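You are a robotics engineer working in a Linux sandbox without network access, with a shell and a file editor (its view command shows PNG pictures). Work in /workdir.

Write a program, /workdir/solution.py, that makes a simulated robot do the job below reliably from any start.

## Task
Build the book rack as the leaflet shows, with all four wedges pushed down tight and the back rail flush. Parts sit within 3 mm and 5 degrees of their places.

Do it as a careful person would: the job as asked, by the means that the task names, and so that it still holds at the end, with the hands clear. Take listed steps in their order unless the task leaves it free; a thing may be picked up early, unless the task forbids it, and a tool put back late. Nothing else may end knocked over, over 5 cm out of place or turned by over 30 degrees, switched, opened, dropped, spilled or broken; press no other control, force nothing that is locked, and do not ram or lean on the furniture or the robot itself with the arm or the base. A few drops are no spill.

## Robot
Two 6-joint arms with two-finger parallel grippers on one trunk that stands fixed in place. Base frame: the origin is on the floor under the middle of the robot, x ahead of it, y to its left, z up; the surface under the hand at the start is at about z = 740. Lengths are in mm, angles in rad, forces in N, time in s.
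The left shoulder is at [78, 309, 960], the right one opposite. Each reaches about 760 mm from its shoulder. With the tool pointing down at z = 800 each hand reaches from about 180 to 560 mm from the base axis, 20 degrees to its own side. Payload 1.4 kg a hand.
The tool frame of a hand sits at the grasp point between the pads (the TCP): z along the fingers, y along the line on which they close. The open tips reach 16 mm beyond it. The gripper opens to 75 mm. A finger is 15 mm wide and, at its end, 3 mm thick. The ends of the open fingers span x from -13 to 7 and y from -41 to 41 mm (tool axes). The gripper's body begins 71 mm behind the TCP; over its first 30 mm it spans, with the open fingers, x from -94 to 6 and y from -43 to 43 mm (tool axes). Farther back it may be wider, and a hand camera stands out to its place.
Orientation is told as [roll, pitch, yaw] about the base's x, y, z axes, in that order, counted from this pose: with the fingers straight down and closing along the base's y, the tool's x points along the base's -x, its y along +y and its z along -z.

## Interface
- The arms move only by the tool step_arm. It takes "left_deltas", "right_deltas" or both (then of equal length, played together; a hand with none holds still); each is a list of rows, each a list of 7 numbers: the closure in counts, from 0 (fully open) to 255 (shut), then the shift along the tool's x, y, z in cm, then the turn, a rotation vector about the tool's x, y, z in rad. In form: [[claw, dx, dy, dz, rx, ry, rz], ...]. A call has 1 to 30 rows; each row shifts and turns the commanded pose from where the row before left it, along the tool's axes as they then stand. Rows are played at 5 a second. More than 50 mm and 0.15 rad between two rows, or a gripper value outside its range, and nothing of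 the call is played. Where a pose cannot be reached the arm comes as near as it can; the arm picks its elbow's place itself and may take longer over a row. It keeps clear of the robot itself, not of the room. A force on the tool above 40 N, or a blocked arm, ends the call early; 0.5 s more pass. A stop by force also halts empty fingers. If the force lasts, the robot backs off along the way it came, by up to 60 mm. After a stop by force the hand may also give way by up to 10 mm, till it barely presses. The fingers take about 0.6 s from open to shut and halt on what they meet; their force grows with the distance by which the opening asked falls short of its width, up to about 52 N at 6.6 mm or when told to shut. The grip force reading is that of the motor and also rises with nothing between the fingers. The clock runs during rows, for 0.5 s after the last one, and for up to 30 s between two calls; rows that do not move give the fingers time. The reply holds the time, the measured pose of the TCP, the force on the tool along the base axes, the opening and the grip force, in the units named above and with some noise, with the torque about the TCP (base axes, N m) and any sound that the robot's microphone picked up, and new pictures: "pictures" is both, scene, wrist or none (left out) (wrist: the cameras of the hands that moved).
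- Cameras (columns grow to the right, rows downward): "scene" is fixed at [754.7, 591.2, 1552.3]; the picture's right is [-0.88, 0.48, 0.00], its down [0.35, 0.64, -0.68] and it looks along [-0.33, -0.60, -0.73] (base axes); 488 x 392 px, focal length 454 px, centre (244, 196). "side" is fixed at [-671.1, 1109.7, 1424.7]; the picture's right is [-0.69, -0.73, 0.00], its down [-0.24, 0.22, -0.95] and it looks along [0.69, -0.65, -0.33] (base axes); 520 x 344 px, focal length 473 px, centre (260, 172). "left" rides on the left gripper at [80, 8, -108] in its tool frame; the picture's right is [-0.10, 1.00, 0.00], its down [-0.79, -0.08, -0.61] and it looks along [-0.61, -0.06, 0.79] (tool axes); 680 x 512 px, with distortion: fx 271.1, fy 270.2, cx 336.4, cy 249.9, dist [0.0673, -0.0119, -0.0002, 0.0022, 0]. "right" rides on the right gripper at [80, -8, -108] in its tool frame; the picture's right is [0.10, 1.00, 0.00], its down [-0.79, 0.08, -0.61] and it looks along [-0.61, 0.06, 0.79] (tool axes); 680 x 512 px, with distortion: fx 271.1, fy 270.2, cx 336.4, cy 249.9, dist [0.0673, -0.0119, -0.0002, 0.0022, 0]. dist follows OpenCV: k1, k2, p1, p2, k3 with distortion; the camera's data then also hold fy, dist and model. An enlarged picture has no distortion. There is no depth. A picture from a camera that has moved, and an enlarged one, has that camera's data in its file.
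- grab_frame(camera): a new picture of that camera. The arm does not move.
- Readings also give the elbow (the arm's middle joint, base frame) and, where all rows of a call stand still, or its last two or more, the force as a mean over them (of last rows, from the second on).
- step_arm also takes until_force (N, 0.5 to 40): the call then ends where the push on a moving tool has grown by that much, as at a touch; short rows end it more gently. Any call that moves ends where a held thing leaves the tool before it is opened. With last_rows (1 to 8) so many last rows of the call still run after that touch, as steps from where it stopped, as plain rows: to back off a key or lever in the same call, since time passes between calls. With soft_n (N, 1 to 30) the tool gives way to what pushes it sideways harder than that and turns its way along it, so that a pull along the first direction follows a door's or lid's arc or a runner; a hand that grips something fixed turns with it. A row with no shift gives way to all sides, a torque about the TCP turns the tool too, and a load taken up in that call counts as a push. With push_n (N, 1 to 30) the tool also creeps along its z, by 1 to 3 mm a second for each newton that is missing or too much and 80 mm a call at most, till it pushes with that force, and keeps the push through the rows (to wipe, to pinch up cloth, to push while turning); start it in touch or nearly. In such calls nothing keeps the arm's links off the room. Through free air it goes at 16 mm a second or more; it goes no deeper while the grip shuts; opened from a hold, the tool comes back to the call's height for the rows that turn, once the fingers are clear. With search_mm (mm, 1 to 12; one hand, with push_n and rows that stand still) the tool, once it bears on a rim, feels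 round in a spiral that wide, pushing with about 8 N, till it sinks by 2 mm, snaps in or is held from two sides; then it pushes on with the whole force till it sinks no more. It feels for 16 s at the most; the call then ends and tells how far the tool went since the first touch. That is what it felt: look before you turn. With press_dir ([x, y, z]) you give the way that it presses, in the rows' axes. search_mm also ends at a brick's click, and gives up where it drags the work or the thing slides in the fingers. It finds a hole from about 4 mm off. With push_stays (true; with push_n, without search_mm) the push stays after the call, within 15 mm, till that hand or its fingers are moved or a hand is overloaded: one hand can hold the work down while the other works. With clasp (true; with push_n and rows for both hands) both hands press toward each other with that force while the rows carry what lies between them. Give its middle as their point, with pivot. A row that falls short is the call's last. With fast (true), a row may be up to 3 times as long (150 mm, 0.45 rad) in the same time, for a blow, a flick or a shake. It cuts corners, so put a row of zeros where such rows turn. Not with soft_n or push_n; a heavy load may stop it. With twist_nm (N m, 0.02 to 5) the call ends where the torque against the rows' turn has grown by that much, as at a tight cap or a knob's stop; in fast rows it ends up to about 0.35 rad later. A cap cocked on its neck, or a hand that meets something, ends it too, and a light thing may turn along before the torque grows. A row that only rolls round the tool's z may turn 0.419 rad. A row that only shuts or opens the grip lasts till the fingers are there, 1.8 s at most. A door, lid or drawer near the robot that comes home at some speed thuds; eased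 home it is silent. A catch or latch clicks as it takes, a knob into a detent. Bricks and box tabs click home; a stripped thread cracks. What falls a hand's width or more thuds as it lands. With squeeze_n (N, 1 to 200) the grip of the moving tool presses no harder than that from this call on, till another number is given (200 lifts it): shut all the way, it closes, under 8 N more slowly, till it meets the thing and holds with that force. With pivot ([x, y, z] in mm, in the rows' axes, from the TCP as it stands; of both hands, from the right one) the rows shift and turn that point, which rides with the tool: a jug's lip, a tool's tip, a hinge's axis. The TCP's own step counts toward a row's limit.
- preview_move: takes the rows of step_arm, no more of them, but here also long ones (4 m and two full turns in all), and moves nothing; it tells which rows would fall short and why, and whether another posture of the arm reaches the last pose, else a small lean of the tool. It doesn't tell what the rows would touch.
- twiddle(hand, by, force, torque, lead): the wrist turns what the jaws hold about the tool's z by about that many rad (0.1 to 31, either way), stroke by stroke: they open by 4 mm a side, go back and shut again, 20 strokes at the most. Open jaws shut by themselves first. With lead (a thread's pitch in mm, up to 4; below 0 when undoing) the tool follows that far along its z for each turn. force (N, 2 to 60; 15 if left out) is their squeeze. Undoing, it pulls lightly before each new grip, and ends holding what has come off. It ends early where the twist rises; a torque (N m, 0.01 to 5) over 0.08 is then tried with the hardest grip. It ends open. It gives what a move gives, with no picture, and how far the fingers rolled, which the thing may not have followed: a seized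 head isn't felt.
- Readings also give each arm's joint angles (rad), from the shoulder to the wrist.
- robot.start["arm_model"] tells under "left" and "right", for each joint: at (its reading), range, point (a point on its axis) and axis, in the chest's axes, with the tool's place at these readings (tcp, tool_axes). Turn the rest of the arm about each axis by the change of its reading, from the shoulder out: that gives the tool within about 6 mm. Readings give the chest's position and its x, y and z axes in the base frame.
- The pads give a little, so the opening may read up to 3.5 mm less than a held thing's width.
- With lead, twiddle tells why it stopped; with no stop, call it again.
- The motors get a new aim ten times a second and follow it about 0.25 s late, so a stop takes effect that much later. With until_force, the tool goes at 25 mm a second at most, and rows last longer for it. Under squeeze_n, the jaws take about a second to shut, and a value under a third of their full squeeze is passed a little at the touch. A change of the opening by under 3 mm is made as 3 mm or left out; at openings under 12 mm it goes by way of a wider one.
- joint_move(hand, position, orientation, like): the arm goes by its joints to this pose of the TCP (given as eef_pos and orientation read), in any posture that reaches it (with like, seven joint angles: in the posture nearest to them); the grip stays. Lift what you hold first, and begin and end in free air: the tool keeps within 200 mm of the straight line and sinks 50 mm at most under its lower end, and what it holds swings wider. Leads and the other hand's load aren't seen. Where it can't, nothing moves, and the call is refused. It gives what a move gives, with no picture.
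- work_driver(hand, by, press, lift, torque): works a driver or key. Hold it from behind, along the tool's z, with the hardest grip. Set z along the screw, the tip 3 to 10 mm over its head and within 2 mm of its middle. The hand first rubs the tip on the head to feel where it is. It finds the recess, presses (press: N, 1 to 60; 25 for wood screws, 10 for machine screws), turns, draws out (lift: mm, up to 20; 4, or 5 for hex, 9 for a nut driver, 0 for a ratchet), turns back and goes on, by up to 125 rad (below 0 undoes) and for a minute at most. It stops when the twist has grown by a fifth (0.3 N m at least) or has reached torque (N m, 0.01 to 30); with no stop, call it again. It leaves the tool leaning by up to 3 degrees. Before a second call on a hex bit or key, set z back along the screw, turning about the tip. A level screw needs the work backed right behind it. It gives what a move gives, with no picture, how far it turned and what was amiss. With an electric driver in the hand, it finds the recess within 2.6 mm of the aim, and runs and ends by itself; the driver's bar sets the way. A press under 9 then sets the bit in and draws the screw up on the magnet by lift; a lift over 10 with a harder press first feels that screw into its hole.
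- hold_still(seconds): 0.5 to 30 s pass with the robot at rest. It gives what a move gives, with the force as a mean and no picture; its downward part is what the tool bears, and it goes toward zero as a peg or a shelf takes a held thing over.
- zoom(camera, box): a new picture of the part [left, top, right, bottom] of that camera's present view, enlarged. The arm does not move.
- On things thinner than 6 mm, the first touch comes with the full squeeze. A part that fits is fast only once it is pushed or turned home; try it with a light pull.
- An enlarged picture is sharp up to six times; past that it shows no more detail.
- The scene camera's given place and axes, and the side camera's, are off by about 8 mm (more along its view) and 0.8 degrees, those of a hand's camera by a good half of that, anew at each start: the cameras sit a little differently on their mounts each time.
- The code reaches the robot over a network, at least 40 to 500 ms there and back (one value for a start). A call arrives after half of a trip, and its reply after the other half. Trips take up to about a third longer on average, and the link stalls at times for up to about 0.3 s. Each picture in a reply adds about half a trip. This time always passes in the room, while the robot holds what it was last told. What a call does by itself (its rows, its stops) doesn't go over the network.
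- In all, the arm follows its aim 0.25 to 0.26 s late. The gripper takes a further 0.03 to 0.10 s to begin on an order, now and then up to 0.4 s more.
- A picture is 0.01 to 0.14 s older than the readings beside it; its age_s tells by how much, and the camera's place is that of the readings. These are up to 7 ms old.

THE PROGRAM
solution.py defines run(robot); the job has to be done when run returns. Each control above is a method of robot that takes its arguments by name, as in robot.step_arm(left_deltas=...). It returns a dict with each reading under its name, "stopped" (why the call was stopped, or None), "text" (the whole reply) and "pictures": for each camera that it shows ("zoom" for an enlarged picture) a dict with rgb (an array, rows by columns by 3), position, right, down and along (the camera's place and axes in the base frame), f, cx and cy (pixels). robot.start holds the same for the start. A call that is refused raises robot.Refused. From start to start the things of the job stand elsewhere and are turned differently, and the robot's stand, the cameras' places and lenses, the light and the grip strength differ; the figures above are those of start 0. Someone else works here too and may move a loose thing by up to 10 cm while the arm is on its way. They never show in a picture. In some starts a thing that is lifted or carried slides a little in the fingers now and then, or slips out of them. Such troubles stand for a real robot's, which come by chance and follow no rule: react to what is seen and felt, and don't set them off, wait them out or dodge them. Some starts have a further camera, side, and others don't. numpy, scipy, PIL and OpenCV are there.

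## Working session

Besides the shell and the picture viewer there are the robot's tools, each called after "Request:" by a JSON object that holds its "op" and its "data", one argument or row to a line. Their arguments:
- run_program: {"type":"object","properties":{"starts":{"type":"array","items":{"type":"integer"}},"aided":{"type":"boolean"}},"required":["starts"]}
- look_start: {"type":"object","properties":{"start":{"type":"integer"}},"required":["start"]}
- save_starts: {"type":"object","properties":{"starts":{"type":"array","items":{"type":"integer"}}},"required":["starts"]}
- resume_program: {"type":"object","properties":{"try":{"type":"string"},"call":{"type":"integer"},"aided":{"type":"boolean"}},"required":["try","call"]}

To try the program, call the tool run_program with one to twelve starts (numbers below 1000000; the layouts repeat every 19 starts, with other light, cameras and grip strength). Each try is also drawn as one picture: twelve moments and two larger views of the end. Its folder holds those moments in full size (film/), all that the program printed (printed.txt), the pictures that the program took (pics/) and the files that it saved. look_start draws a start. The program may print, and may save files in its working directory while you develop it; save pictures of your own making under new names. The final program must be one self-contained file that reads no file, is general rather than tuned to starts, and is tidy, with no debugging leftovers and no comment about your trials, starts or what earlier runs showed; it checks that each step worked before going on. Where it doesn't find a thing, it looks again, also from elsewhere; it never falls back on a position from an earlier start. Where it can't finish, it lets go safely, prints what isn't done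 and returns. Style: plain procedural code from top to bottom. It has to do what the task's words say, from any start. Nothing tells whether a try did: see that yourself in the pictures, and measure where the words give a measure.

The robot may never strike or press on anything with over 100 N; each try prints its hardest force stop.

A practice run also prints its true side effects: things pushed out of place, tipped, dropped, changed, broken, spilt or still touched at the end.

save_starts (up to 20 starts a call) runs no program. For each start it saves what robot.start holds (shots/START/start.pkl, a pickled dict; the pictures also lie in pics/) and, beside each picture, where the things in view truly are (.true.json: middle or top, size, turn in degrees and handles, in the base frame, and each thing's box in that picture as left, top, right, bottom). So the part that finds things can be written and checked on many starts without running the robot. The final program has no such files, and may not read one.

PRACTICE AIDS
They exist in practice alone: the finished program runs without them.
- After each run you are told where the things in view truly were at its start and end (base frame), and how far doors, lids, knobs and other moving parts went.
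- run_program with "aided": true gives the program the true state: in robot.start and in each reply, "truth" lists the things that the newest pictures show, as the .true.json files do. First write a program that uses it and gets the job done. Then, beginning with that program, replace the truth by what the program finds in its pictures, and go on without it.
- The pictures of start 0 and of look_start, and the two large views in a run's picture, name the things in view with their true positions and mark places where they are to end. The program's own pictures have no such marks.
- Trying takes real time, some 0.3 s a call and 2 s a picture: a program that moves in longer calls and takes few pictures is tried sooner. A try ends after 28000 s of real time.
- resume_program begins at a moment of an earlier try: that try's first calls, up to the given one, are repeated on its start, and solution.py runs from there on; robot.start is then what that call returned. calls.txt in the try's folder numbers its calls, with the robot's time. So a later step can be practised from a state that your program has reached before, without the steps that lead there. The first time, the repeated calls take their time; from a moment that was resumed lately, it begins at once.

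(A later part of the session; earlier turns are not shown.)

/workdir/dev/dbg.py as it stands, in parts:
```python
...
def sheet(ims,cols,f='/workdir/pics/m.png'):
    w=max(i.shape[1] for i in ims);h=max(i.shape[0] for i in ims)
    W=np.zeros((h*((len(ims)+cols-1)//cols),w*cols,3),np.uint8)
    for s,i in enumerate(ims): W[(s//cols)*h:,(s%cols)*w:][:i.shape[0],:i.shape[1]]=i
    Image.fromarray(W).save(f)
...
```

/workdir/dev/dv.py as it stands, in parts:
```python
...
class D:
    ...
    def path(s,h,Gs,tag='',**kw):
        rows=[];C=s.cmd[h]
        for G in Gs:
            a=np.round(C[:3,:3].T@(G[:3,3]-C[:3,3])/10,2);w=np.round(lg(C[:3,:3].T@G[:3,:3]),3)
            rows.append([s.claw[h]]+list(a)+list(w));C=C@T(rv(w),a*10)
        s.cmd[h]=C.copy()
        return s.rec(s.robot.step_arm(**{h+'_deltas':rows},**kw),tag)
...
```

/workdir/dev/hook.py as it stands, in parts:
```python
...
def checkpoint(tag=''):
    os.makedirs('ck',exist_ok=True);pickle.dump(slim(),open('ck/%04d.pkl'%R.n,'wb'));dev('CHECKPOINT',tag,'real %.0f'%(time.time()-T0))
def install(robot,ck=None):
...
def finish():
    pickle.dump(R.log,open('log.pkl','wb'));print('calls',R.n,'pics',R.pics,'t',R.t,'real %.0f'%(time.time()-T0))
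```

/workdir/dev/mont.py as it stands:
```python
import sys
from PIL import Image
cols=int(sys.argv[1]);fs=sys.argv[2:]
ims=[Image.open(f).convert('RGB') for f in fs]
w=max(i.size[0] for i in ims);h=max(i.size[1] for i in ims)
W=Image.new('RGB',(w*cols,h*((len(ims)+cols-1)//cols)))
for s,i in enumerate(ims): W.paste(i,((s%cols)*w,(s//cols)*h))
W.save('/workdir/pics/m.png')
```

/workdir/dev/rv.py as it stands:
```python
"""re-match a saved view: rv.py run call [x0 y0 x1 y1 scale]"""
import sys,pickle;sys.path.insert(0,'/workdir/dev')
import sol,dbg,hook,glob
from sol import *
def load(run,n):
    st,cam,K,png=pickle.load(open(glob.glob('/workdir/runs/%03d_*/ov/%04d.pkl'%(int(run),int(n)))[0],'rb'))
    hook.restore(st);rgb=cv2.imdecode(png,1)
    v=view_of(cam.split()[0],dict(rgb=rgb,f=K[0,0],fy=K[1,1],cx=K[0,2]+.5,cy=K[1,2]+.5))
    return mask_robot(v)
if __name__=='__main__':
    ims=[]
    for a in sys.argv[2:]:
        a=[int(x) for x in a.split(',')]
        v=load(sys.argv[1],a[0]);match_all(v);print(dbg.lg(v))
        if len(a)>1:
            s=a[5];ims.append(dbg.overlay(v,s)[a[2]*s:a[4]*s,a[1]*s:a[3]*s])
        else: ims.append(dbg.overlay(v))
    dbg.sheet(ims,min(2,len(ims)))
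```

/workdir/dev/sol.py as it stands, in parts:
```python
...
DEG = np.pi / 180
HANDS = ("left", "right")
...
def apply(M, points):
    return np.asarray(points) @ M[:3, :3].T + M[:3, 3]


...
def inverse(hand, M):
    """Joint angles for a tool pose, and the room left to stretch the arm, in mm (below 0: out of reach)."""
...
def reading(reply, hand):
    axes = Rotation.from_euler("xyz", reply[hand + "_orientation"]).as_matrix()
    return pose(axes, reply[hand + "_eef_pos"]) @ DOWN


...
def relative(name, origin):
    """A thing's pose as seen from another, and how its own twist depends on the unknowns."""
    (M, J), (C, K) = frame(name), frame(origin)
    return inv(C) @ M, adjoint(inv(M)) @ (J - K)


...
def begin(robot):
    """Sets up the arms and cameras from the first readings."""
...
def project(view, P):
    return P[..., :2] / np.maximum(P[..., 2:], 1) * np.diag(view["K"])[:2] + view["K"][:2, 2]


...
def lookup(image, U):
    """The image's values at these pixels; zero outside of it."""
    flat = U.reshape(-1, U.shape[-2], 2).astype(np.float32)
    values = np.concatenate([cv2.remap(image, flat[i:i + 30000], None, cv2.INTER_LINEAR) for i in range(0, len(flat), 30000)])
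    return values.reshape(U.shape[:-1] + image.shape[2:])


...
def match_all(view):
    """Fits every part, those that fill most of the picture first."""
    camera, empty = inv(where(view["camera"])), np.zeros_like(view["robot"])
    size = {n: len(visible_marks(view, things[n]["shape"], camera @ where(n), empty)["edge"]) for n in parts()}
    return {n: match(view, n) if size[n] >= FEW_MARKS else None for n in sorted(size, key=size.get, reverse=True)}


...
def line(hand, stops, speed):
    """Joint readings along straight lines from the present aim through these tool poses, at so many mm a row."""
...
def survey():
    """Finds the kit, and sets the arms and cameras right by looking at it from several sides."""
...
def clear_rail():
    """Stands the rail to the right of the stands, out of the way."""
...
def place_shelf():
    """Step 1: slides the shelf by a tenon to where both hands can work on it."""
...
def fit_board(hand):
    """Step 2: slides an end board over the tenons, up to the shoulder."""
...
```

View /workdir/pics/m.png

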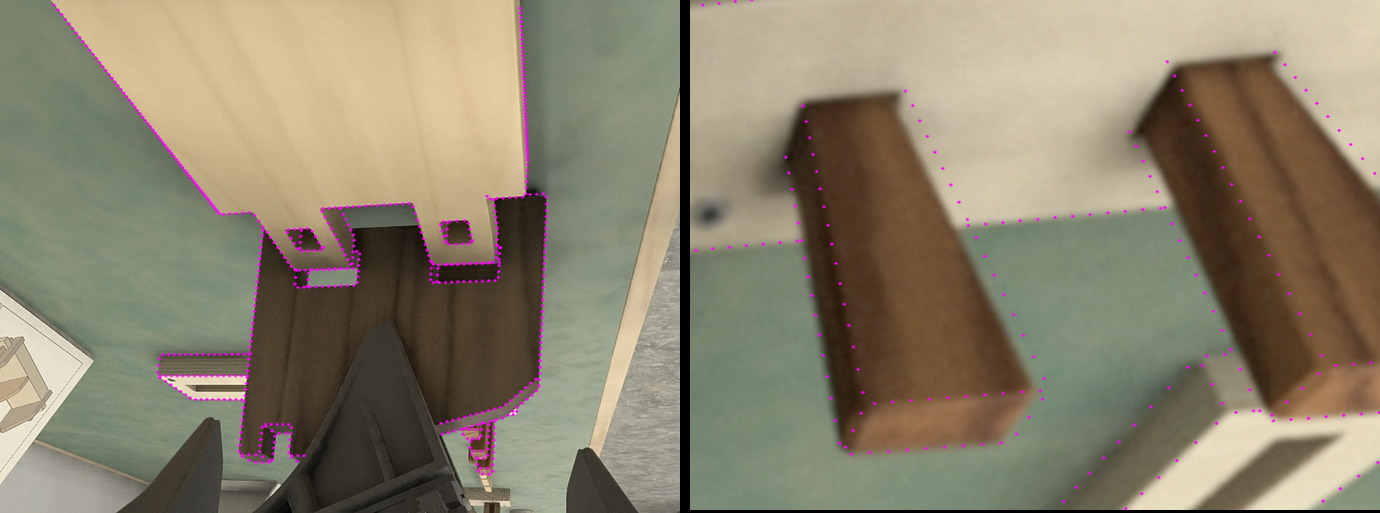

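```bash
cd /workdir; python3 - <<'E'
import json,glob
for f in glob.glob('shots/7/pics/*scene*.true.json'):
    for t in json.load(open(f))['things']:
        if 'wedge' in t['name'] or 'divider' in t['name'] or 'rail' in t['name']: print(t)
E
cat > solution.py <<'E'
import sys
sys.path.insert(0,'/workdir/dev')
import sol,hook
from sol import *
def run(robot):
    R=hook.install(robot)
    try:
        sol.begin(R);sol.survey();hook.checkpoint('survey')
        sol.clear_rail();hook.checkpoint('rail')
        sol.place_shelf();hook.checkpoint('shelf')
        for h in HANDS: sol.fit_board(h);hook.checkpoint(h)
    except Trouble as e: print(e)
    finally: hook.finish()
E
cat > dev/s.sh <<'E'
#!/bin/sh
# short log
for r in "$@"; do d=$(ls -d /workdir/runs/$(printf %03d $r)_*); echo "== $d"; grep -v ' see \| settle ' $d/dev.txt | cut -c1-150; done
E
chmod +x dev/s.sh
```

```text
{'name': 'cherry wedge', 'centre': [340.0, 460.0, 782.0], 'size': [20.0, 10.0, 76.0], 'yaw': -90.0, 'tilt': 0, 'foot_top_z': [744.0, 820.0], 'box': [289, 124, 296, 140]}
{'name': 'cherry wedge', 'centre': [340.0, 410.0, 782.0], 'size': [20.0, 10.0, 76.0], 'yaw': -90.0, 'tilt': 0, 'foot_top_z': [744.0, 820.0], 'box': [280, 133, 287, 149]}
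{'name': 'cherry wedge', 'centre': [340.0, 360.0, 782.0], 'size': [20.0, 10.0, 76.0], 'yaw': -90.0, 'tilt': 0, 'foot_top_z': [744.0, 820.0], 'box': [271, 142, 278, 159]}
{'name': 'cherry wedge', 'centre': [340.0, 310.0, 782.0], 'size': [20.0, 10.0, 76.0], 'yaw': -90.0, 'tilt': 0, 'foot_top_z': [744.0, 820.0], 'box': [261, 152, 267, 169]}
{'name': 'cherry divider', 'centre': [515.0, -185.0, 793.0], 'size': [12.0, 120.0, 91.0], 'yaw': -90.0, 'tilt': 0, 'foot_top_z': [748.0, 839.0], 'box': [168, 318, 216, 365]}
{'name': 'notched back rail', 'centre': [339.0, -31.0, 754.0], 'size': [278.0, 12.0, 28.0], 'yaw': 110.0, 'tilt': 0, 'foot_top_z': [740.0, 768.0], 'box': [156, 204, 206, 304]}
```

Request:
{"op": "run_program", "data": {
  "starts": [16,7,3]
}}

```text
start 16: the program ran to its end; ended at 364 s after 138 calls; force stops 0; side effects: none; picture: runs/018_start16/film.png
truly, at the start (base frame, mm): maple shelf middle [544.0, -61.0, 759.0], turned 108.0 degrees; walnut end board middle [515.0, 255.0, 806.0], turned -90.0 degrees; walnut end board middle [515.0, -315.0, 806.0], turned -90.0 degrees; cherry wedge middle [340.0, 260.0, 782.0], turned -90.0 degrees; cherry wedge middle [340.0, 210.0, 782.0], turned -90.0 degrees; cherry wedge middle [340.0, 160.0, 782.0], turned -90.0 degrees; cherry wedge middle [340.0, 110.0, 782.0], turned -90.0 degrees; cherry divider middle [515.0, -385.0, 793.0], turned -90.0 degrees; notched back rail middle [315.0, -62.0, 754.0], turned -74.0 degrees; cherry cap middle [370.0, 490.0, 749.0], turned -90.0 degrees; cherry cap middle [425.0, 490.0, 749.0], turned -90.0 degrees; cherry cap middle [480.0, 490.0, 749.0], turned -90.0 degrees
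truly, at the end (base frame, mm): maple shelf middle [351.0, -121.0, 759.0], turned 89.0 degrees; walnut end board middle [353.0, -3.0, 800.0], turned -91.0 degrees; walnut end board middle [350.0, -239.0, 800.0], turned -91.0 degrees; cherry wedge middle [340.0, 260.0, 782.0], turned -90.0 degrees; cherry wedge middle [340.0, 210.0, 782.0], turned -90.0 degrees; cherry wedge middle [340.0, 160.0, 782.0], turned -90.0 degrees; cherry wedge middle [340.0, 110.0, 782.0], turned -90.0 degrees; cherry divider middle [515.0, -385.0, 793.0], turned -90.0 degrees; notched back rail middle [420.0, -478.0, 754.0], turned -180.0 degrees; grooved post middle [370.0, 730.0, 826.0], turned 180.0 degrees; notched strip middle [370.0, 600.0, 748.0], turned -90.0 degrees; cherry cap middle [370.0, 490.0, 749.0], turned -90.0 degrees; notched strip middle [425.0, 600.0, 748.0], turned -90.0 degrees; cherry cap middle [425.0, 490.0, 749.0], turned -90.0 degrees; notched strip middle [480.0, 600.0, 748.0], turned -90.0 degrees
calls 138 pics 41 t 363.8 real 524

start 7: the program ran to its end; ended at 414 s after 179 calls; force stops 0; side effects: none; picture: runs/018_start7/film.png
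truly, at the start (base frame, mm): maple shelf middle [532.0, 233.0, 759.0], turned 109.0 degrees; walnut end board middle [515.0, 455.0, 806.0], turned -90.0 degrees; walnut end board middle [515.0, -115.0, 806.0], turned -90.0 degrees; cherry wedge middle [340.0, 460.0, 782.0], turned -90.0 degrees; cherry wedge middle [340.0, 410.0, 782.0], turned -90.0 degrees; cherry wedge middle [340.0, 360.0, 782.0], turned -90.0 degrees; cherry wedge middle [340.0, 310.0, 782.0], turned -90.0 degrees; cherry divider middle [515.0, -185.0, 793.0], turned -90.0 degrees; notched back rail middle [339.0, -31.0, 754.0], turned 110.0 degrees
truly, at the end (base frame, mm): maple shelf middle [354.0, 56.0, 759.0], turned 92.0 degrees; walnut end board middle [350.0, 188.0, 800.0], turned -89.0 degrees; walnut end board middle [359.0, -86.0, 800.0], turned -91.0 degrees; cherry wedge middle [340.0, 460.0, 782.0], turned -90.0 degrees; cherry wedge middle [340.0, 410.0, 782.0], turned -90.0 degrees; cherry wedge middle [340.0, 360.0, 782.0], turned -90.0 degrees; cherry wedge middle [340.0, 310.0, 782.0], turned -90.0 degrees; cherry divider middle [515.0, -185.0, 793.0], turned -90.0 degrees; notched back rail middle [419.0, -278.0, 754.0], turned -1.0 degrees; cherry cap middle [370.0, 690.0, 749.0], turned -90.0 degrees; cherry cap middle [425.0, 690.0, 749.0], turned -90.0 degrees; notched strip middle [370.0, 800.0, 748.0], turned -90.0 degrees
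calls 179 pics 63 t 413.6 real 673

start 3: the program ran to its end; ended at 428 s after 167 calls; force stops 0; side effects: none; picture: runs/018_start3/film.png
truly, at the start (base frame, mm): maple shelf middle [521.0, 83.0, 759.0], turned 96.0 degrees; walnut end board middle [565.0, 405.0, 806.0], turned -90.0 degrees; walnut end board middle [565.0, -165.0, 806.0], turned -90.0 degrees; cherry wedge middle [390.0, 410.0, 782.0], turned -90.0 degrees; cherry wedge middle [390.0, 360.0, 782.0], turned -90.0 degrees; cherry wedge middle [390.0, 310.0, 782.0], turned -90.0 degrees; cherry wedge middle [390.0, 260.0, 782.0], turned -90.0 degrees; cherry divider middle [565.0, -235.0, 793.0], turned -90.0 degrees; notched back rail middle [378.0, -49.0, 754.0], turned 73.0 degrees
truly, at the end (base frame, mm): maple shelf middle [402.0, 28.0, 759.0], turned 94.0 degrees; walnut end board middle [392.0, 148.0, 800.0], turned -86.0 degrees; walnut end board middle [411.0, -91.0, 800.0], turned -85.0 degrees; cherry wedge middle [390.0, 410.0, 782.0], turned -90.0 degrees; cherry wedge middle [390.0, 360.0, 782.0], turned -90.0 degrees; cherry wedge middle [390.0, 310.0, 782.0], turned -90.0 degrees; cherry wedge middle [390.0, 260.0, 782.0], turned -90.0 degrees; cherry divider middle [565.0, -235.0, 793.0], turned -90.0 degrees; notched back rail middle [466.0, -328.0, 754.0], turned 0.0 degrees; cherry cap middle [420.0, 640.0, 749.0], turned -90.0 degrees; notched strip middle [420.0, 750.0, 748.0], turned -90.0 degrees; cherry cap middle [475.0, 640.0, 749.0], turned -90.0 degrees
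calls 167 pics 55 t 427.7 real 677
```

```bash
cd /workdir; ls runs | tail -3; for d in runs/018*; do echo $d; grep -v ' see \| settle ' $d/dev.txt | cut -c1-150; done
```

```text
018_start16
018_start3
018_start7
runs/018_start16
21 66 CHECKPOINT survey real 72
21 66 grip rail 0.0 right
28 85 grasp error [ 0.22  1.24 -0.72 -0.33  0.25  0.32]
29 87 closed 11.5 [-0.23  0.99 -0.61 -0.32  0.13  0.23]
42 121 CHECKPOINT rail real 132
42 121 shelf off 204.59 17.61
42 121 grip shelf 0.0 left
50 144 grasp error [-0.83 -0.01 -1.75  0.18  0.1   0.06]
51 146 closed 27.8 [-0.88 -0.01 -1.84  0.12  0.11 -0.04]
57 157 dragged [-0.22 -4.31  2.98 -0.6  -0.87 -0.84]
63 173 shelf off 2.92 0.49
63 173 CHECKPOINT shelf real 207
63 173 grip left board 0.0 left
72 196 grasp error [-0.12  0.35 -1.43 -0.04  0.33  0.18]
73 198 closed 14.4 [-0.25  0.54 -1.48 -0.04  0.33  0.17]
83 225 hover [ -1.8  169.66   3.17   0.31   0.56   0.56]
84 232 in? [  0.55 150.89   0.44   0.88  -0.35  -0.02]
86 232 in [  0.71 152.18   0.17   1.08  -0.45   0.03]
90 242 home? [  0.42 116.1    0.61   0.93  -0.11   0.09]
92 242 home [  0.69 118.54   0.22   1.08  -0.14   0.07]
97 251 left [  0.91 118.67  -0.38  -0.86  -0.08   0.08]
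100 270 CHECKPOINT left real 363
100 270 grip right board 0.06 right
106 285 grasp error [-1.27 -1.18 -2.55  0.09  0.02 -0.07]
107 286 closed 14.4 [-1.19 -0.31 -2.37 -0.04  0.02 -0.12]
121 324 hover [   1.38 -168.93    5.35    0.01   -0.09    0.4 ]
122 329 in? [  -0.24 -146.95   -0.01   -0.49   -0.16    0.05]
124 329 in [   0.12 -147.25   -0.19   -0.54   -0.22   -0.15]
128 338 home? [   0.02 -115.53    0.14   -0.69    0.04   -0.39]
130 338 home [   0.67 -118.1    -0.14   -0.72    0.11   -0.2 ]
135 346 left [   0.7  -118.26    0.01   -0.1    -0.22   -0.06]
138 364 CHECKPOINT right real 524
runs/018_start3
19 63 CHECKPOINT survey real 71
19 63 grip rail 0.0 right
26 80 grasp error [-0.08  0.6  -0.38 -0.26  0.19  0.16]
27 81 closed 11.3 [-0.17  0.64 -0.34 -0.21  0.08  0.17]
40 112 CHECKPOINT rail real 125
40 112 shelf off 132.95 5.64
40 112 grip shelf 0.0 left
48 134 grasp error [-2.15  0.21 -1.14  0.09 -0.41  0.05]
49 135 closed 27.7 [-2.17  0.33 -1.14 -0.03 -0.41  0.05]
52 140 dragged [ 2.98  1.05 -0.02 -0.04 -0.07  0.9 ]
58 156 shelf off 3.88 1.33
58 156 CHECKPOINT shelf real 176
58 156 grip left board 0.0 left
66 178 grasp error [ 0.37  0.18 -0.81 -0.03  0.08  0.21]
67 179 closed 14.5 [ 0.24  0.39 -0.86  0.03  0.09  0.21]
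79 212 hover [ -0.46 169.35   3.68  -0.04  -0.08   0.24]
80 219 in? [ -0.42 158.31   0.94   2.74  -0.09  -0.08]
82 219 in [  0.92 156.9   -0.63   1.    -0.22  -0.61]
86 230 home? [ -2.71 110.78  -0.24  -0.27   0.5    0.09]
88 230 home [  0.03 117.13   1.37   1.97  -0.05  -0.97]
93 240 left [ -0.54 119.62   0.14  -0.11  -0.3   -0.16]
96 261 CHECKPOINT left real 355
96 261 grip right board 0.0 right
102 275 grasp error [ 0.13 -0.74 -0.58  0.13  0.18  0.1 ]
103 277 closed 14.5 [-0.01 -0.84 -0.63  0.18  0.18  0.21]
116 310 hover [  10.35 -161.33   31.89    2.29    9.73   -2.93]
118 322 in? [  36.97 -157.7    26.64   -2.25   -7.38   -2.34]
120 322 in [  16.55 -165.73   29.28   -2.      8.99   -3.06]
126 338 hover [  12.97 -162.39   15.45    1.64   -3.16    0.11]
127 344 in? [  19.71 -157.11   13.83   -1.14   -4.4    -2.68]
129 344 in [  20.04 -166.71   14.78   -1.34   -4.36   -2.85]
135 358 hover [  13.23 -162.55   15.46    1.63   -3.14    0.02]
136 364 in? [  19.64 -155.65   13.95   -1.11   -4.22   -2.85]
138 364 in [  20.41 -166.73   14.77   -1.28   -4.15   -2.92]
144 378 hover [  -4.25 -168.42    1.22    0.32    0.58    0.44]
145 385 in? [   1.1  -143.52    0.11    0.18   -0.27    0.08]
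147 385 in [   0.38 -144.19    0.35    0.24   -0.24   -0.14]
150 393 home? [  -0.04 -116.53   -0.18   -0.71   -0.07   -0.55]
152 393 home [   0.97 -118.83    0.29   -0.84   -0.17   -0.27]
157 400 home? [   0.83 -118.17    0.16   -0.96   -0.23   -0.33]
159 400 home [   0.64 -118.58    0.35   -0.93   -0.13   -0.18]
164 408 left [   0.24 -120.75    0.16    2.93   -0.15    0.77]
167 428 CHECKPOINT right real 677
runs/018_start7
15 47 CHECKPOINT survey real 54
15 47 grip rail 0.0 right
22 65 grasp error [-0.56  1.53 -0.19 -0.19 -0.24  0.32]
23 66 closed 11.5 [-0.53  1.03 -0.31 -0.08 -0.24  0.32]
36 99 CHECKPOINT rail real 115
36 99 shelf off 239.62 18.93
36 99 grip shelf 0.0 left
45 123 grasp error [ 0.59  1.03 -0.9  -0.03  0.1  -0.26]
46 125 closed 27.6 [ 0.54  0.81 -0.99 -0.08  0.1  -0.36]
50 134 dragged [ 2.81  0.9  -0.07  0.06 -0.05  0.91]
56 150 shelf off 4.17 1.25
56 150 CHECKPOINT shelf real 178
56 150 grip left board 0.0 left
63 167 grasp error [-1.17 -0.08 -2.11  0.2   0.06  0.07]
64 168 closed 14.3 [-1.31  0.05 -2.15  0.31 -0.06  0.07]
75 198 hover [ -0.15 168.77   4.22   0.4   -0.09   0.29]
76 205 in? [  2.57 159.55   1.12   2.56  -0.5    0.65]
78 205 in [  1.69 163.59   1.08   2.82  -0.48   1.09]
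82 213 hover [  0.13 168.1    3.15  -0.29   0.17  -0.3 ]
83 219 in? [  1.86 158.66   1.32   2.4   -0.32   0.38]
85 219 in [  0.98 162.31   1.05   2.71  -0.3    0.56]
90 231 hover [  1.6  167.26   4.65  -0.25  -0.08  -0.64]
91 237 in? [  1.7  159.35   0.7    2.54  -0.36   0.47]
93 237 in [  1.29 162.74   0.95   2.74  -0.28   0.64]
97 245 hover [  1.   167.4    4.45  -0.54   0.    -0.07]
98 251 in? [  0.91 157.95   0.75   2.48  -0.27   0.62]
100 251 in [  0.65 161.04   0.88   2.78  -0.25   0.69]
104 259 hover [  3.   167.54   4.19  -0.34  -0.2   -0.41]
105 265 in? [  1.98 159.12   0.82   2.55  -0.53   0.26]
107 265 in [  1.23 163.05   0.47   2.91  -0.14   0.48]
111 274 hover [  0.1  168.37   3.46  -0.28   0.04  -0.07]
112 280 in? [  0.56 153.84   0.43   1.57  -0.22   0.2 ]
114 280 in [  0.52 155.24   0.22   1.78  -0.15   0.26]
118 290 home? [ -0.01 110.66   0.28  -0.22   0.21   0.05]
120 290 home [  0.28 117.71   0.23  -0.1    0.19   0.05]
125 297 left [  0.26 117.7   -0.03  -0.16  -0.25   0.11]
127 313 CHECKPOINT left real 497
127 313 grip right board 0.0 right
135 333 grasp error [-0.81 -0.72 -1.73 -0.    0.18  0.  ]
136 334 closed 14.3 [-1.04 -1.02 -1.74  0.06  0.18  0.  ]
147 361 hover [   0.55 -169.19    3.52    0.19   -0.02   -0.16]
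148 366 in? [   0.38 -149.35   -0.06   -0.8    -0.21    0.12]
150 366 in [   0.87 -149.45   -0.02   -0.82   -0.33   -0.08]
155 374 home? [   0.05 -121.2    -0.03   -0.51   -0.14   -0.56]
157 374 home [   0.3  -120.5     0.15   -0.46   -0.13   -0.62]
162 381 home? [   0.71 -122.52    0.07   -0.07   -0.24   -0.72]
164 381 home [   0.94 -121.61   -0.07    0.09   -0.32   -0.7 ]
169 389 home? [   0.67 -131.79    0.21   -0.77   -0.05   -2.12]
171 389 home [   0.13 -131.99    0.43   -0.92   -0.11   -2.47]
176 396 left [   0. -118.    0.    0.   -0.   -0.]
179 414 CHECKPOINT right real 673
```

```bash
cd /workdir; cat > dev/lg.py <<'E'
import sys,pickle;sys.path.insert(0,'/workdir/dev')
import sol,dbg
from sol import *
L=pickle.load(open(sys.argv[1]+'/log.pkl','rb'));a,b=map(int,sys.argv[2:4])
for i,(n,k,kw,r,st) in enumerate(L):
    if a<=n<=b and k!='grab_frame':
        for h in HANDS:
            if h+'_deltas' in kw:
                c=L[i+1][4][h]['c'] if i+1<len(L) else st[h]['c']
                q=inverse(h,reading(r,h))[0]
                print(n,'%.0f'%r['t'],h,len(kw[h+'_deltas']),np.array(r[h+'_eef_pos']),'q',q/DEG,'cmd-q',(inverse(h,c)[0]-q)/DEG,np.array(r[h+'_ft_force']),r[h+'_opening'],{x:y for x,y in r.items() if not x.startswith(('left','right','chest')) and x!='t' and y})
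E
python3 dev/lg.py runs/018_start7 148 177; R=runs/018_start3/ov; ls $R | grep jpg | tr '\n' ' ';  python3 dev/mont.py 2 $R/0110.jpg $R/0115.jpg runs/018_start7/ov/0156.jpg runs/018_start7/ov/0170.jpg
```

```text
148 366 right 14 [354.1 -76.4 816.3] q [ 40.69  22.49 117.25  21.29 105.99  33.95] cmd-q [ 0.14 -0.03 -0.51 -0.73 -0.41  0.39] [-0.6 -1.2 -0.9] 14.3 {}
151 371 right 9 [352.9 -49.  816.3] q [ 43.98  25.68 112.31  23.77 106.87  37.25] cmd-q [ 1.23  2.03 -2.93  1.56  0.98  1.59] [-5.5 -6.7 -0.2] 14.3 {}
152 372 right 2 [352.9 -48.9 816.3] q [ 44.    25.71 112.26  23.83 106.91  37.38] cmd-q [ 1.91  3.04 -4.38  2.28  0.46  2.37] [-4.2 -6.9 -0.6] 14.3 {}
153 372 right 2 [352.9 -48.9 816.3] q [ 44.    25.71 112.26  23.83 106.91  37.38] cmd-q [ 2.59  3.49 -4.37  2.97 -0.03  3.16] [-5.2 -7.8 -0.8] 14.3 {}
154 373 right 2 [352.9 -48.3 816.4] q [ 44.    25.87 111.94  24.21 106.88  37.91] cmd-q [ 2.71  3.34 -4.06  3.35 -0.49  3.42] [-5.3 -6.6 -0.5] 14.3 {}
155 374 right 2 [352.8 -48.2 816.4] q [ 44.02  25.87 111.94  24.22 106.89  37.94] cmd-q [ 2.69  3.34 -4.04  3.65 -1.    3.66] [-3.7 -6.5 -0.2] 14.3 {}
158 377 right 1 [355.2 -52.  816.4] q [ 43.3   25.4  112.75  23.33 106.69  37.75] cmd-q [ 1.18  1.17 -1.21  0.55  0.53  0.94] [3.1 7.4 1.4] 14.3 {}
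159 378 right 2 [354.  -50.8 816.2] q [ 43.51  25.35 112.9   23.17 106.59  37.72] cmd-q [ 2.27  2.5  -2.85  1.87  0.3   1.34] [-0.2  0.7  1.4] 14.3 {}
160 379 right 2 [353.5 -50.6 816.1] q [ 43.59  25.42 112.77  23.39 106.62  37.78] cmd-q [ 2.36  2.63 -2.7   2.93  0.05  1.71] [-1.3 -1.8  0.4] 14.3 {}
161 380 right 2 [353.4 -50.4 816.2] q [ 43.62  25.42 112.74  23.43 106.63  37.82] cmd-q [ 2.35  2.61 -2.63  3.96 -0.14  2.12] [-0.3 -0.3  0.1] 14.3 {}
162 381 right 2 [353.3 -50.6 816.3] q [ 43.6   25.4  112.74  23.49 106.59  37.8 ] cmd-q [ 2.37  2.64 -2.64  4.99 -0.38  2.48] [ 1.3  0.7 -0.1] 14.3 {}
165 385 right 1 [358.2 -61.1 817.1] q [ 42.05  24.89 113.3   23.46 106.58  36.56] cmd-q [ 2.07 -0.14 -1.66  1.87  1.28  1.75] [ 5.6  7.1 -4.3] 14.3 {}
166 386 right 2 [355.6 -59.7 816.9] q [ 42.83  24.86 113.46  23.5  107.38  36.49] cmd-q [ 2.82  1.42 -3.36  3.    0.48  3.37] [ 1.9 -0.5 -2.5] 14.3 {}
167 387 right 2 [354.8 -59.3 817. ] q [ 42.8   24.88 113.31  24.   107.35  38.13] cmd-q [ 2.83  1.4  -3.23  3.62 -0.48  3.43] [ 1.6 -0.8 -3.5] 14.3 {}
168 388 right 2 [354.3 -59.  816.9] q [ 42.84  24.91 113.26  24.12 107.29  38.29] cmd-q [ 2.79  1.36 -3.15  4.05 -1.35  3.13] [ 1.3 -1.4 -4.2] 14.3 {}
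169 389 right 2 [353.6 -59.1 816.6] q [ 42.85  24.93 113.28  24.23 107.18  38.34] cmd-q [ 2.81  1.34 -3.16  4.41 -2.02  2.78] [ 1.2 -0.6 -3.6] 14.3 {}
172 392 right 1 [358.4 -70.9 816.8] q [ 41.24  24.13 114.55  23.36 107.36  36.78] cmd-q [ 1.69  0.38 -1.57  0.54  0.06  1.51] [ 4.1  6.3 -2. ] 14.3 {}
173 394 right 3 [362.  -72.7 817. ] q [ 40.73  24.07 114.72  22.64 107.37  36.25] cmd-q [ 2.21  0.44 -1.74  1.26  0.05  2.04] [ 5.8  6.4 -2.1] 32.5 {}
174 396 right 10 [369.  -88.7 858.4] q [ 38.54  17.54 113.56  28.4  107.69  33.78] cmd-q [ 2.21  2.06 -3.09  2.8  -0.29  2.4 ] [-0.5  0.5 -2. ] 32.5 {}
177 408 left 30 [ 112.5  585.5 1002.6] q [-77.96   4.14  94.22  72.34  86.17 -26.08] cmd-q [-0.49  1.47 -1.96  1.59  1.25  0.59] [-0.1 -6.9 -3.7] 74.9 {}
0003.jpg 0004.jpg 0005.jpg 0007.jpg 0009.jpg 0011.jpg 0014.jpg 0016.jpg 0018.jpg 0022.jpg 0025.jpg 0030.jpg 0033.jpg 0039.jpg 0044.jpg 0047.jpg 0056.jpg 0061.jpg 0065.jpg 0074.jpg 0075.jpg 0078.jpg 0079.jpg 0081.jpg 0082.jpg 0087.jpg 0088.jpg 0092.jpg 0093.jpg 0099.jpg 0101.jpg 0110.jpg 0111.jpg 0115.jpg 0116.jpg 0119.jpg 0120.jpg 0125.jpg 0126.jpg 0128.jpg 0129.jpg 0134.jpg 0135.jpg 0137.jpg 0138.jpg 0143.jpg 0144.jpg 0146.jpg 0147.jpg 0151.jpg 0152.jpg 0158.jpg 0159.jpg 0163.jpg 0164.jpg 
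```

```bash
cd /workdir; ls runs/018_start7; sed -n 148,160p runs/018_start7/calls.txt | cut -c1-400; python3 - <<'E'
import pickle
L=pickle.load(open('/workdir/runs/018_start7/log.pkl','rb'))
print([ (n,r) for n,k,kw,r,st in L if n==152])
E
```

```text
calls.txt
ck
dev.txt
film
film.png
log.pkl
ov
pics
printed.txt
solution.py
148 366.1 s step_arm
149 366.1 s zoom
150 367.9 s grab_frame
151 370.7 s step_arm
152 371.5 s step_arm
153 372.2 s step_arm
154 373.2 s step_arm
155 374.2 s step_arm
156 374.2 s zoom
157 376.0 s grab_frame
158 377.4 s step_arm
159 378.4 s step_arm
160 379.3 s step_arm
[(152, {'stopped': None, 't': 371.5, 'left_eef_pos': [311.8, 56.7, 914.1], 'left_orientation': [-0.026, -0.799, -1.279], 'left_ft_force': [1.3, 0.8, -1.2], 'left_ft_torque': [0.02, 0.03, -0.03], 'left_opening': 74.9, 'left_finger_force': 0.0, 'left_joint angles': [0.599, -0.063, 0.0, 2.297, 0.248, 1.08, -0.522], 'left_elbow': [63.0, 298.1, 1223.0], 'right_eef_pos': [352.9, -48.9, 816.3], 'right_orientation': [-0.033, -0.429, 0.075], 'right_ft_force': [-4.2, -6.9, -0.6], 'right_ft_torque': [0.15, -0.02, 0.1], 'right_opening': 14.3, 'right_finger_force': 52.9, 'right_joint angles': [0.768, 0.449, 0.0, 1.96, 0.415, 1.866, 0.653], 'right_elbow': [157.0, -207.1, 1198.0], 'right hand out of reach, approached as far as the arm can': 'row 1 (row 1: the arm would meet the other arm; short by 9.0 mm and 0.017 rad)', "right joints allow a turn about the tool's z of": [1.396, 0.0], 'chest position': [0.0, -0.0, 960.0], 'chest axes': [[1.0, 0.0, 0.0], [0.0, 1.0, 0.0], [0.0, 0.0, 1.0]]})]
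```

View /workdir/pics/m.png

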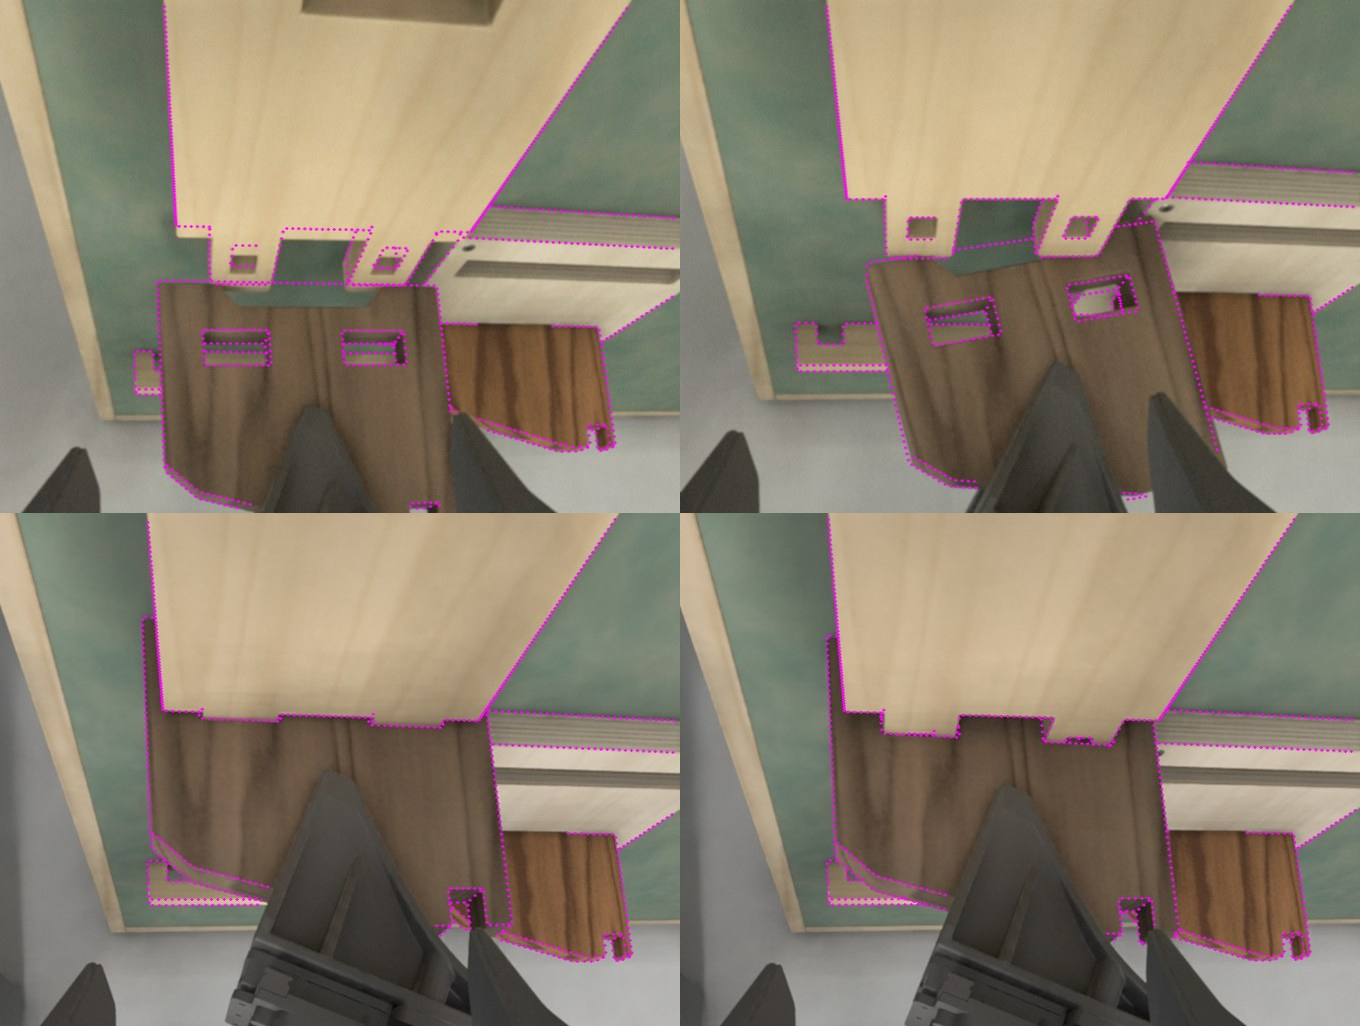

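```bash
cd /workdir; sed -n '/^86 /,/^116 /p' runs/018_start3/dev.txt | cut -c1-170; sed -i "s#'/workdir/runs/%03d_\*/ov/%04d.pkl'%(int(run),int(n))#'/workdir/runs/%s*/ov/%04d.pkl'%(run,int(n))#" dev/rv.py; cat > /tmp/t.py <<'E'
import sys;sys.path.insert(0,'/workdir/dev')
from rv import *
v=load('018_start3',110);match_all(v)
M=relative('right board',v['camera'])[0]
# face-on rectified picture of the inner face
s=6;X,Z=np.meshgrid(np.arange(-75*s,75*s)/s,np.arange(50*s,-8*s,-1)/s)
U=project(v,apply(M,np.stack([X,np.full_like(X,7.5),Z],-1)))
im=lookup(v['rgb'],U);im=(255*(im/255)**.7).astype(np.uint8)
for x in range(-70,71,10): cv2.line(im,((x+75)*s,0),((x+75)*s,10),(255,255,0));cv2.line(im,((x+75)*s,50*s-4),((x+75)*s,50*s+4),(255,255,0))
for z in range(0,50,5): cv2.line(im,(75*s-6,(50-z)*s),(75*s+6,(50-z)*s),(255,255,0))
dbg.sheet([im],1)
E
python3 /tmp/t.py
```

```text
86 230 home? [ -2.71 110.78  -0.24  -0.27   0.5    0.09]
87 230 see left camera shelf:344/12/0.37/2 shelf:344/17/0.50/20 stands:232/4/0.98/2 leftB:103/1/0.27/1 leftB:103/5/0.86/11 MOVED:0/0/0.00/0 rightB:72/0/0.76/8 rightB:72/2
88 230 see right camera shelf:109/12/0.64/2 shelf:109/17/0.66/1 leftB:186/4/0.96/19 stands:44/1/1.00/24 w2:10/1/1.00/3 w3:13/1/1.00/2 w4:11/0/1.00/0
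88 230 home [  0.03 117.13   1.37   1.97  -0.05  -0.97]
92 240 see left camera shelf:298/18/0.30/0 shelf:298/24/0.30/0 leftB:161/18/0.81/1 leftB:161/21/0.84/1 stands:234/3/0.98/3 w1:79/1/0.70/1 w1:79/4/0.72/0
93 240 see right camera shelf:142/5/0.70/1 shelf:142/13/0.70/0 leftB:215/2/0.96/18 stands:45/1/0.98/14 w1:20/1/1.00/6 w2:19/2/1.00/2 w3:19/1/0.89/1 w4:17/0/1.00/2
93 240 left [ -0.54 119.62   0.14  -0.11  -0.3   -0.16]
96 261 CHECKPOINT left real 355
96 261 grip right board 0.0 right
99 268 see right camera rightB:102/6/0.97/2 divider:124/1/0.94/14 rail:122/1/0.98/1 stands:49/0/1.00/0
100 272 settle right [-0.03  0.3  -0.55  0.3  -0.   -0.07] [1.   0.09]
101 272 see right camera rightB:114/4/0.96/2 divider:141/1/0.91/4 rail:122/0/0.98/1 stands:53/0/1.00/0
102 275 grasp error [ 0.13 -0.74 -0.58  0.13  0.18  0.1 ]
103 277 closed 14.5 [-0.01 -0.84 -0.63  0.18  0.18  0.21]
110 296 see left camera shelf:248/9/0.33/12 shelf:248/14/0.72/25 MOVED:0/0/0.00/0 rightB:226/10/0.87/4 rail:44/3/0.92/5 stands:93/1/0.98/1 divider:95/0/0.92/3
111 296 see right camera shelf:326/5/0.61/28 shelf:326/11/0.85/11 MOVED:0/0/0.00/0 rightB:134/2/0.98/5 rail:201/1/1.00/5 stands:62/0/0.98/1 divider:52/0/0.94/1 leftB:11/1
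112 304 settle right [-0.02  3.    2.04 -2.87  0.58  0.12] [26.45  2.21]
113 307 settle right [ 0.06  1.7   0.46  0.85 -1.34  0.67] [17.9   3.26]
114 310 settle right [ 0.12  1.88  0.91  3.94 -0.89 -0.59] [34.16  6.91]
115 310 see left camera shelf:252/2/0.42/24 shelf:252/12/0.98/3 MOVED:0/0/0.00/0 rightB:229/4/0.15/17 rightB:229/9/0.54/36 MOVED:0/0/0.00/0 rail:63/1/1.00/3 divider:93/0/
116 310 see right camera shelf:187/4/0.96/10 rail:249/1/1.00/21 rightB:119/2/0.92/31 stands:65/0/0.98/1 divider:67/0/0.93/2
```

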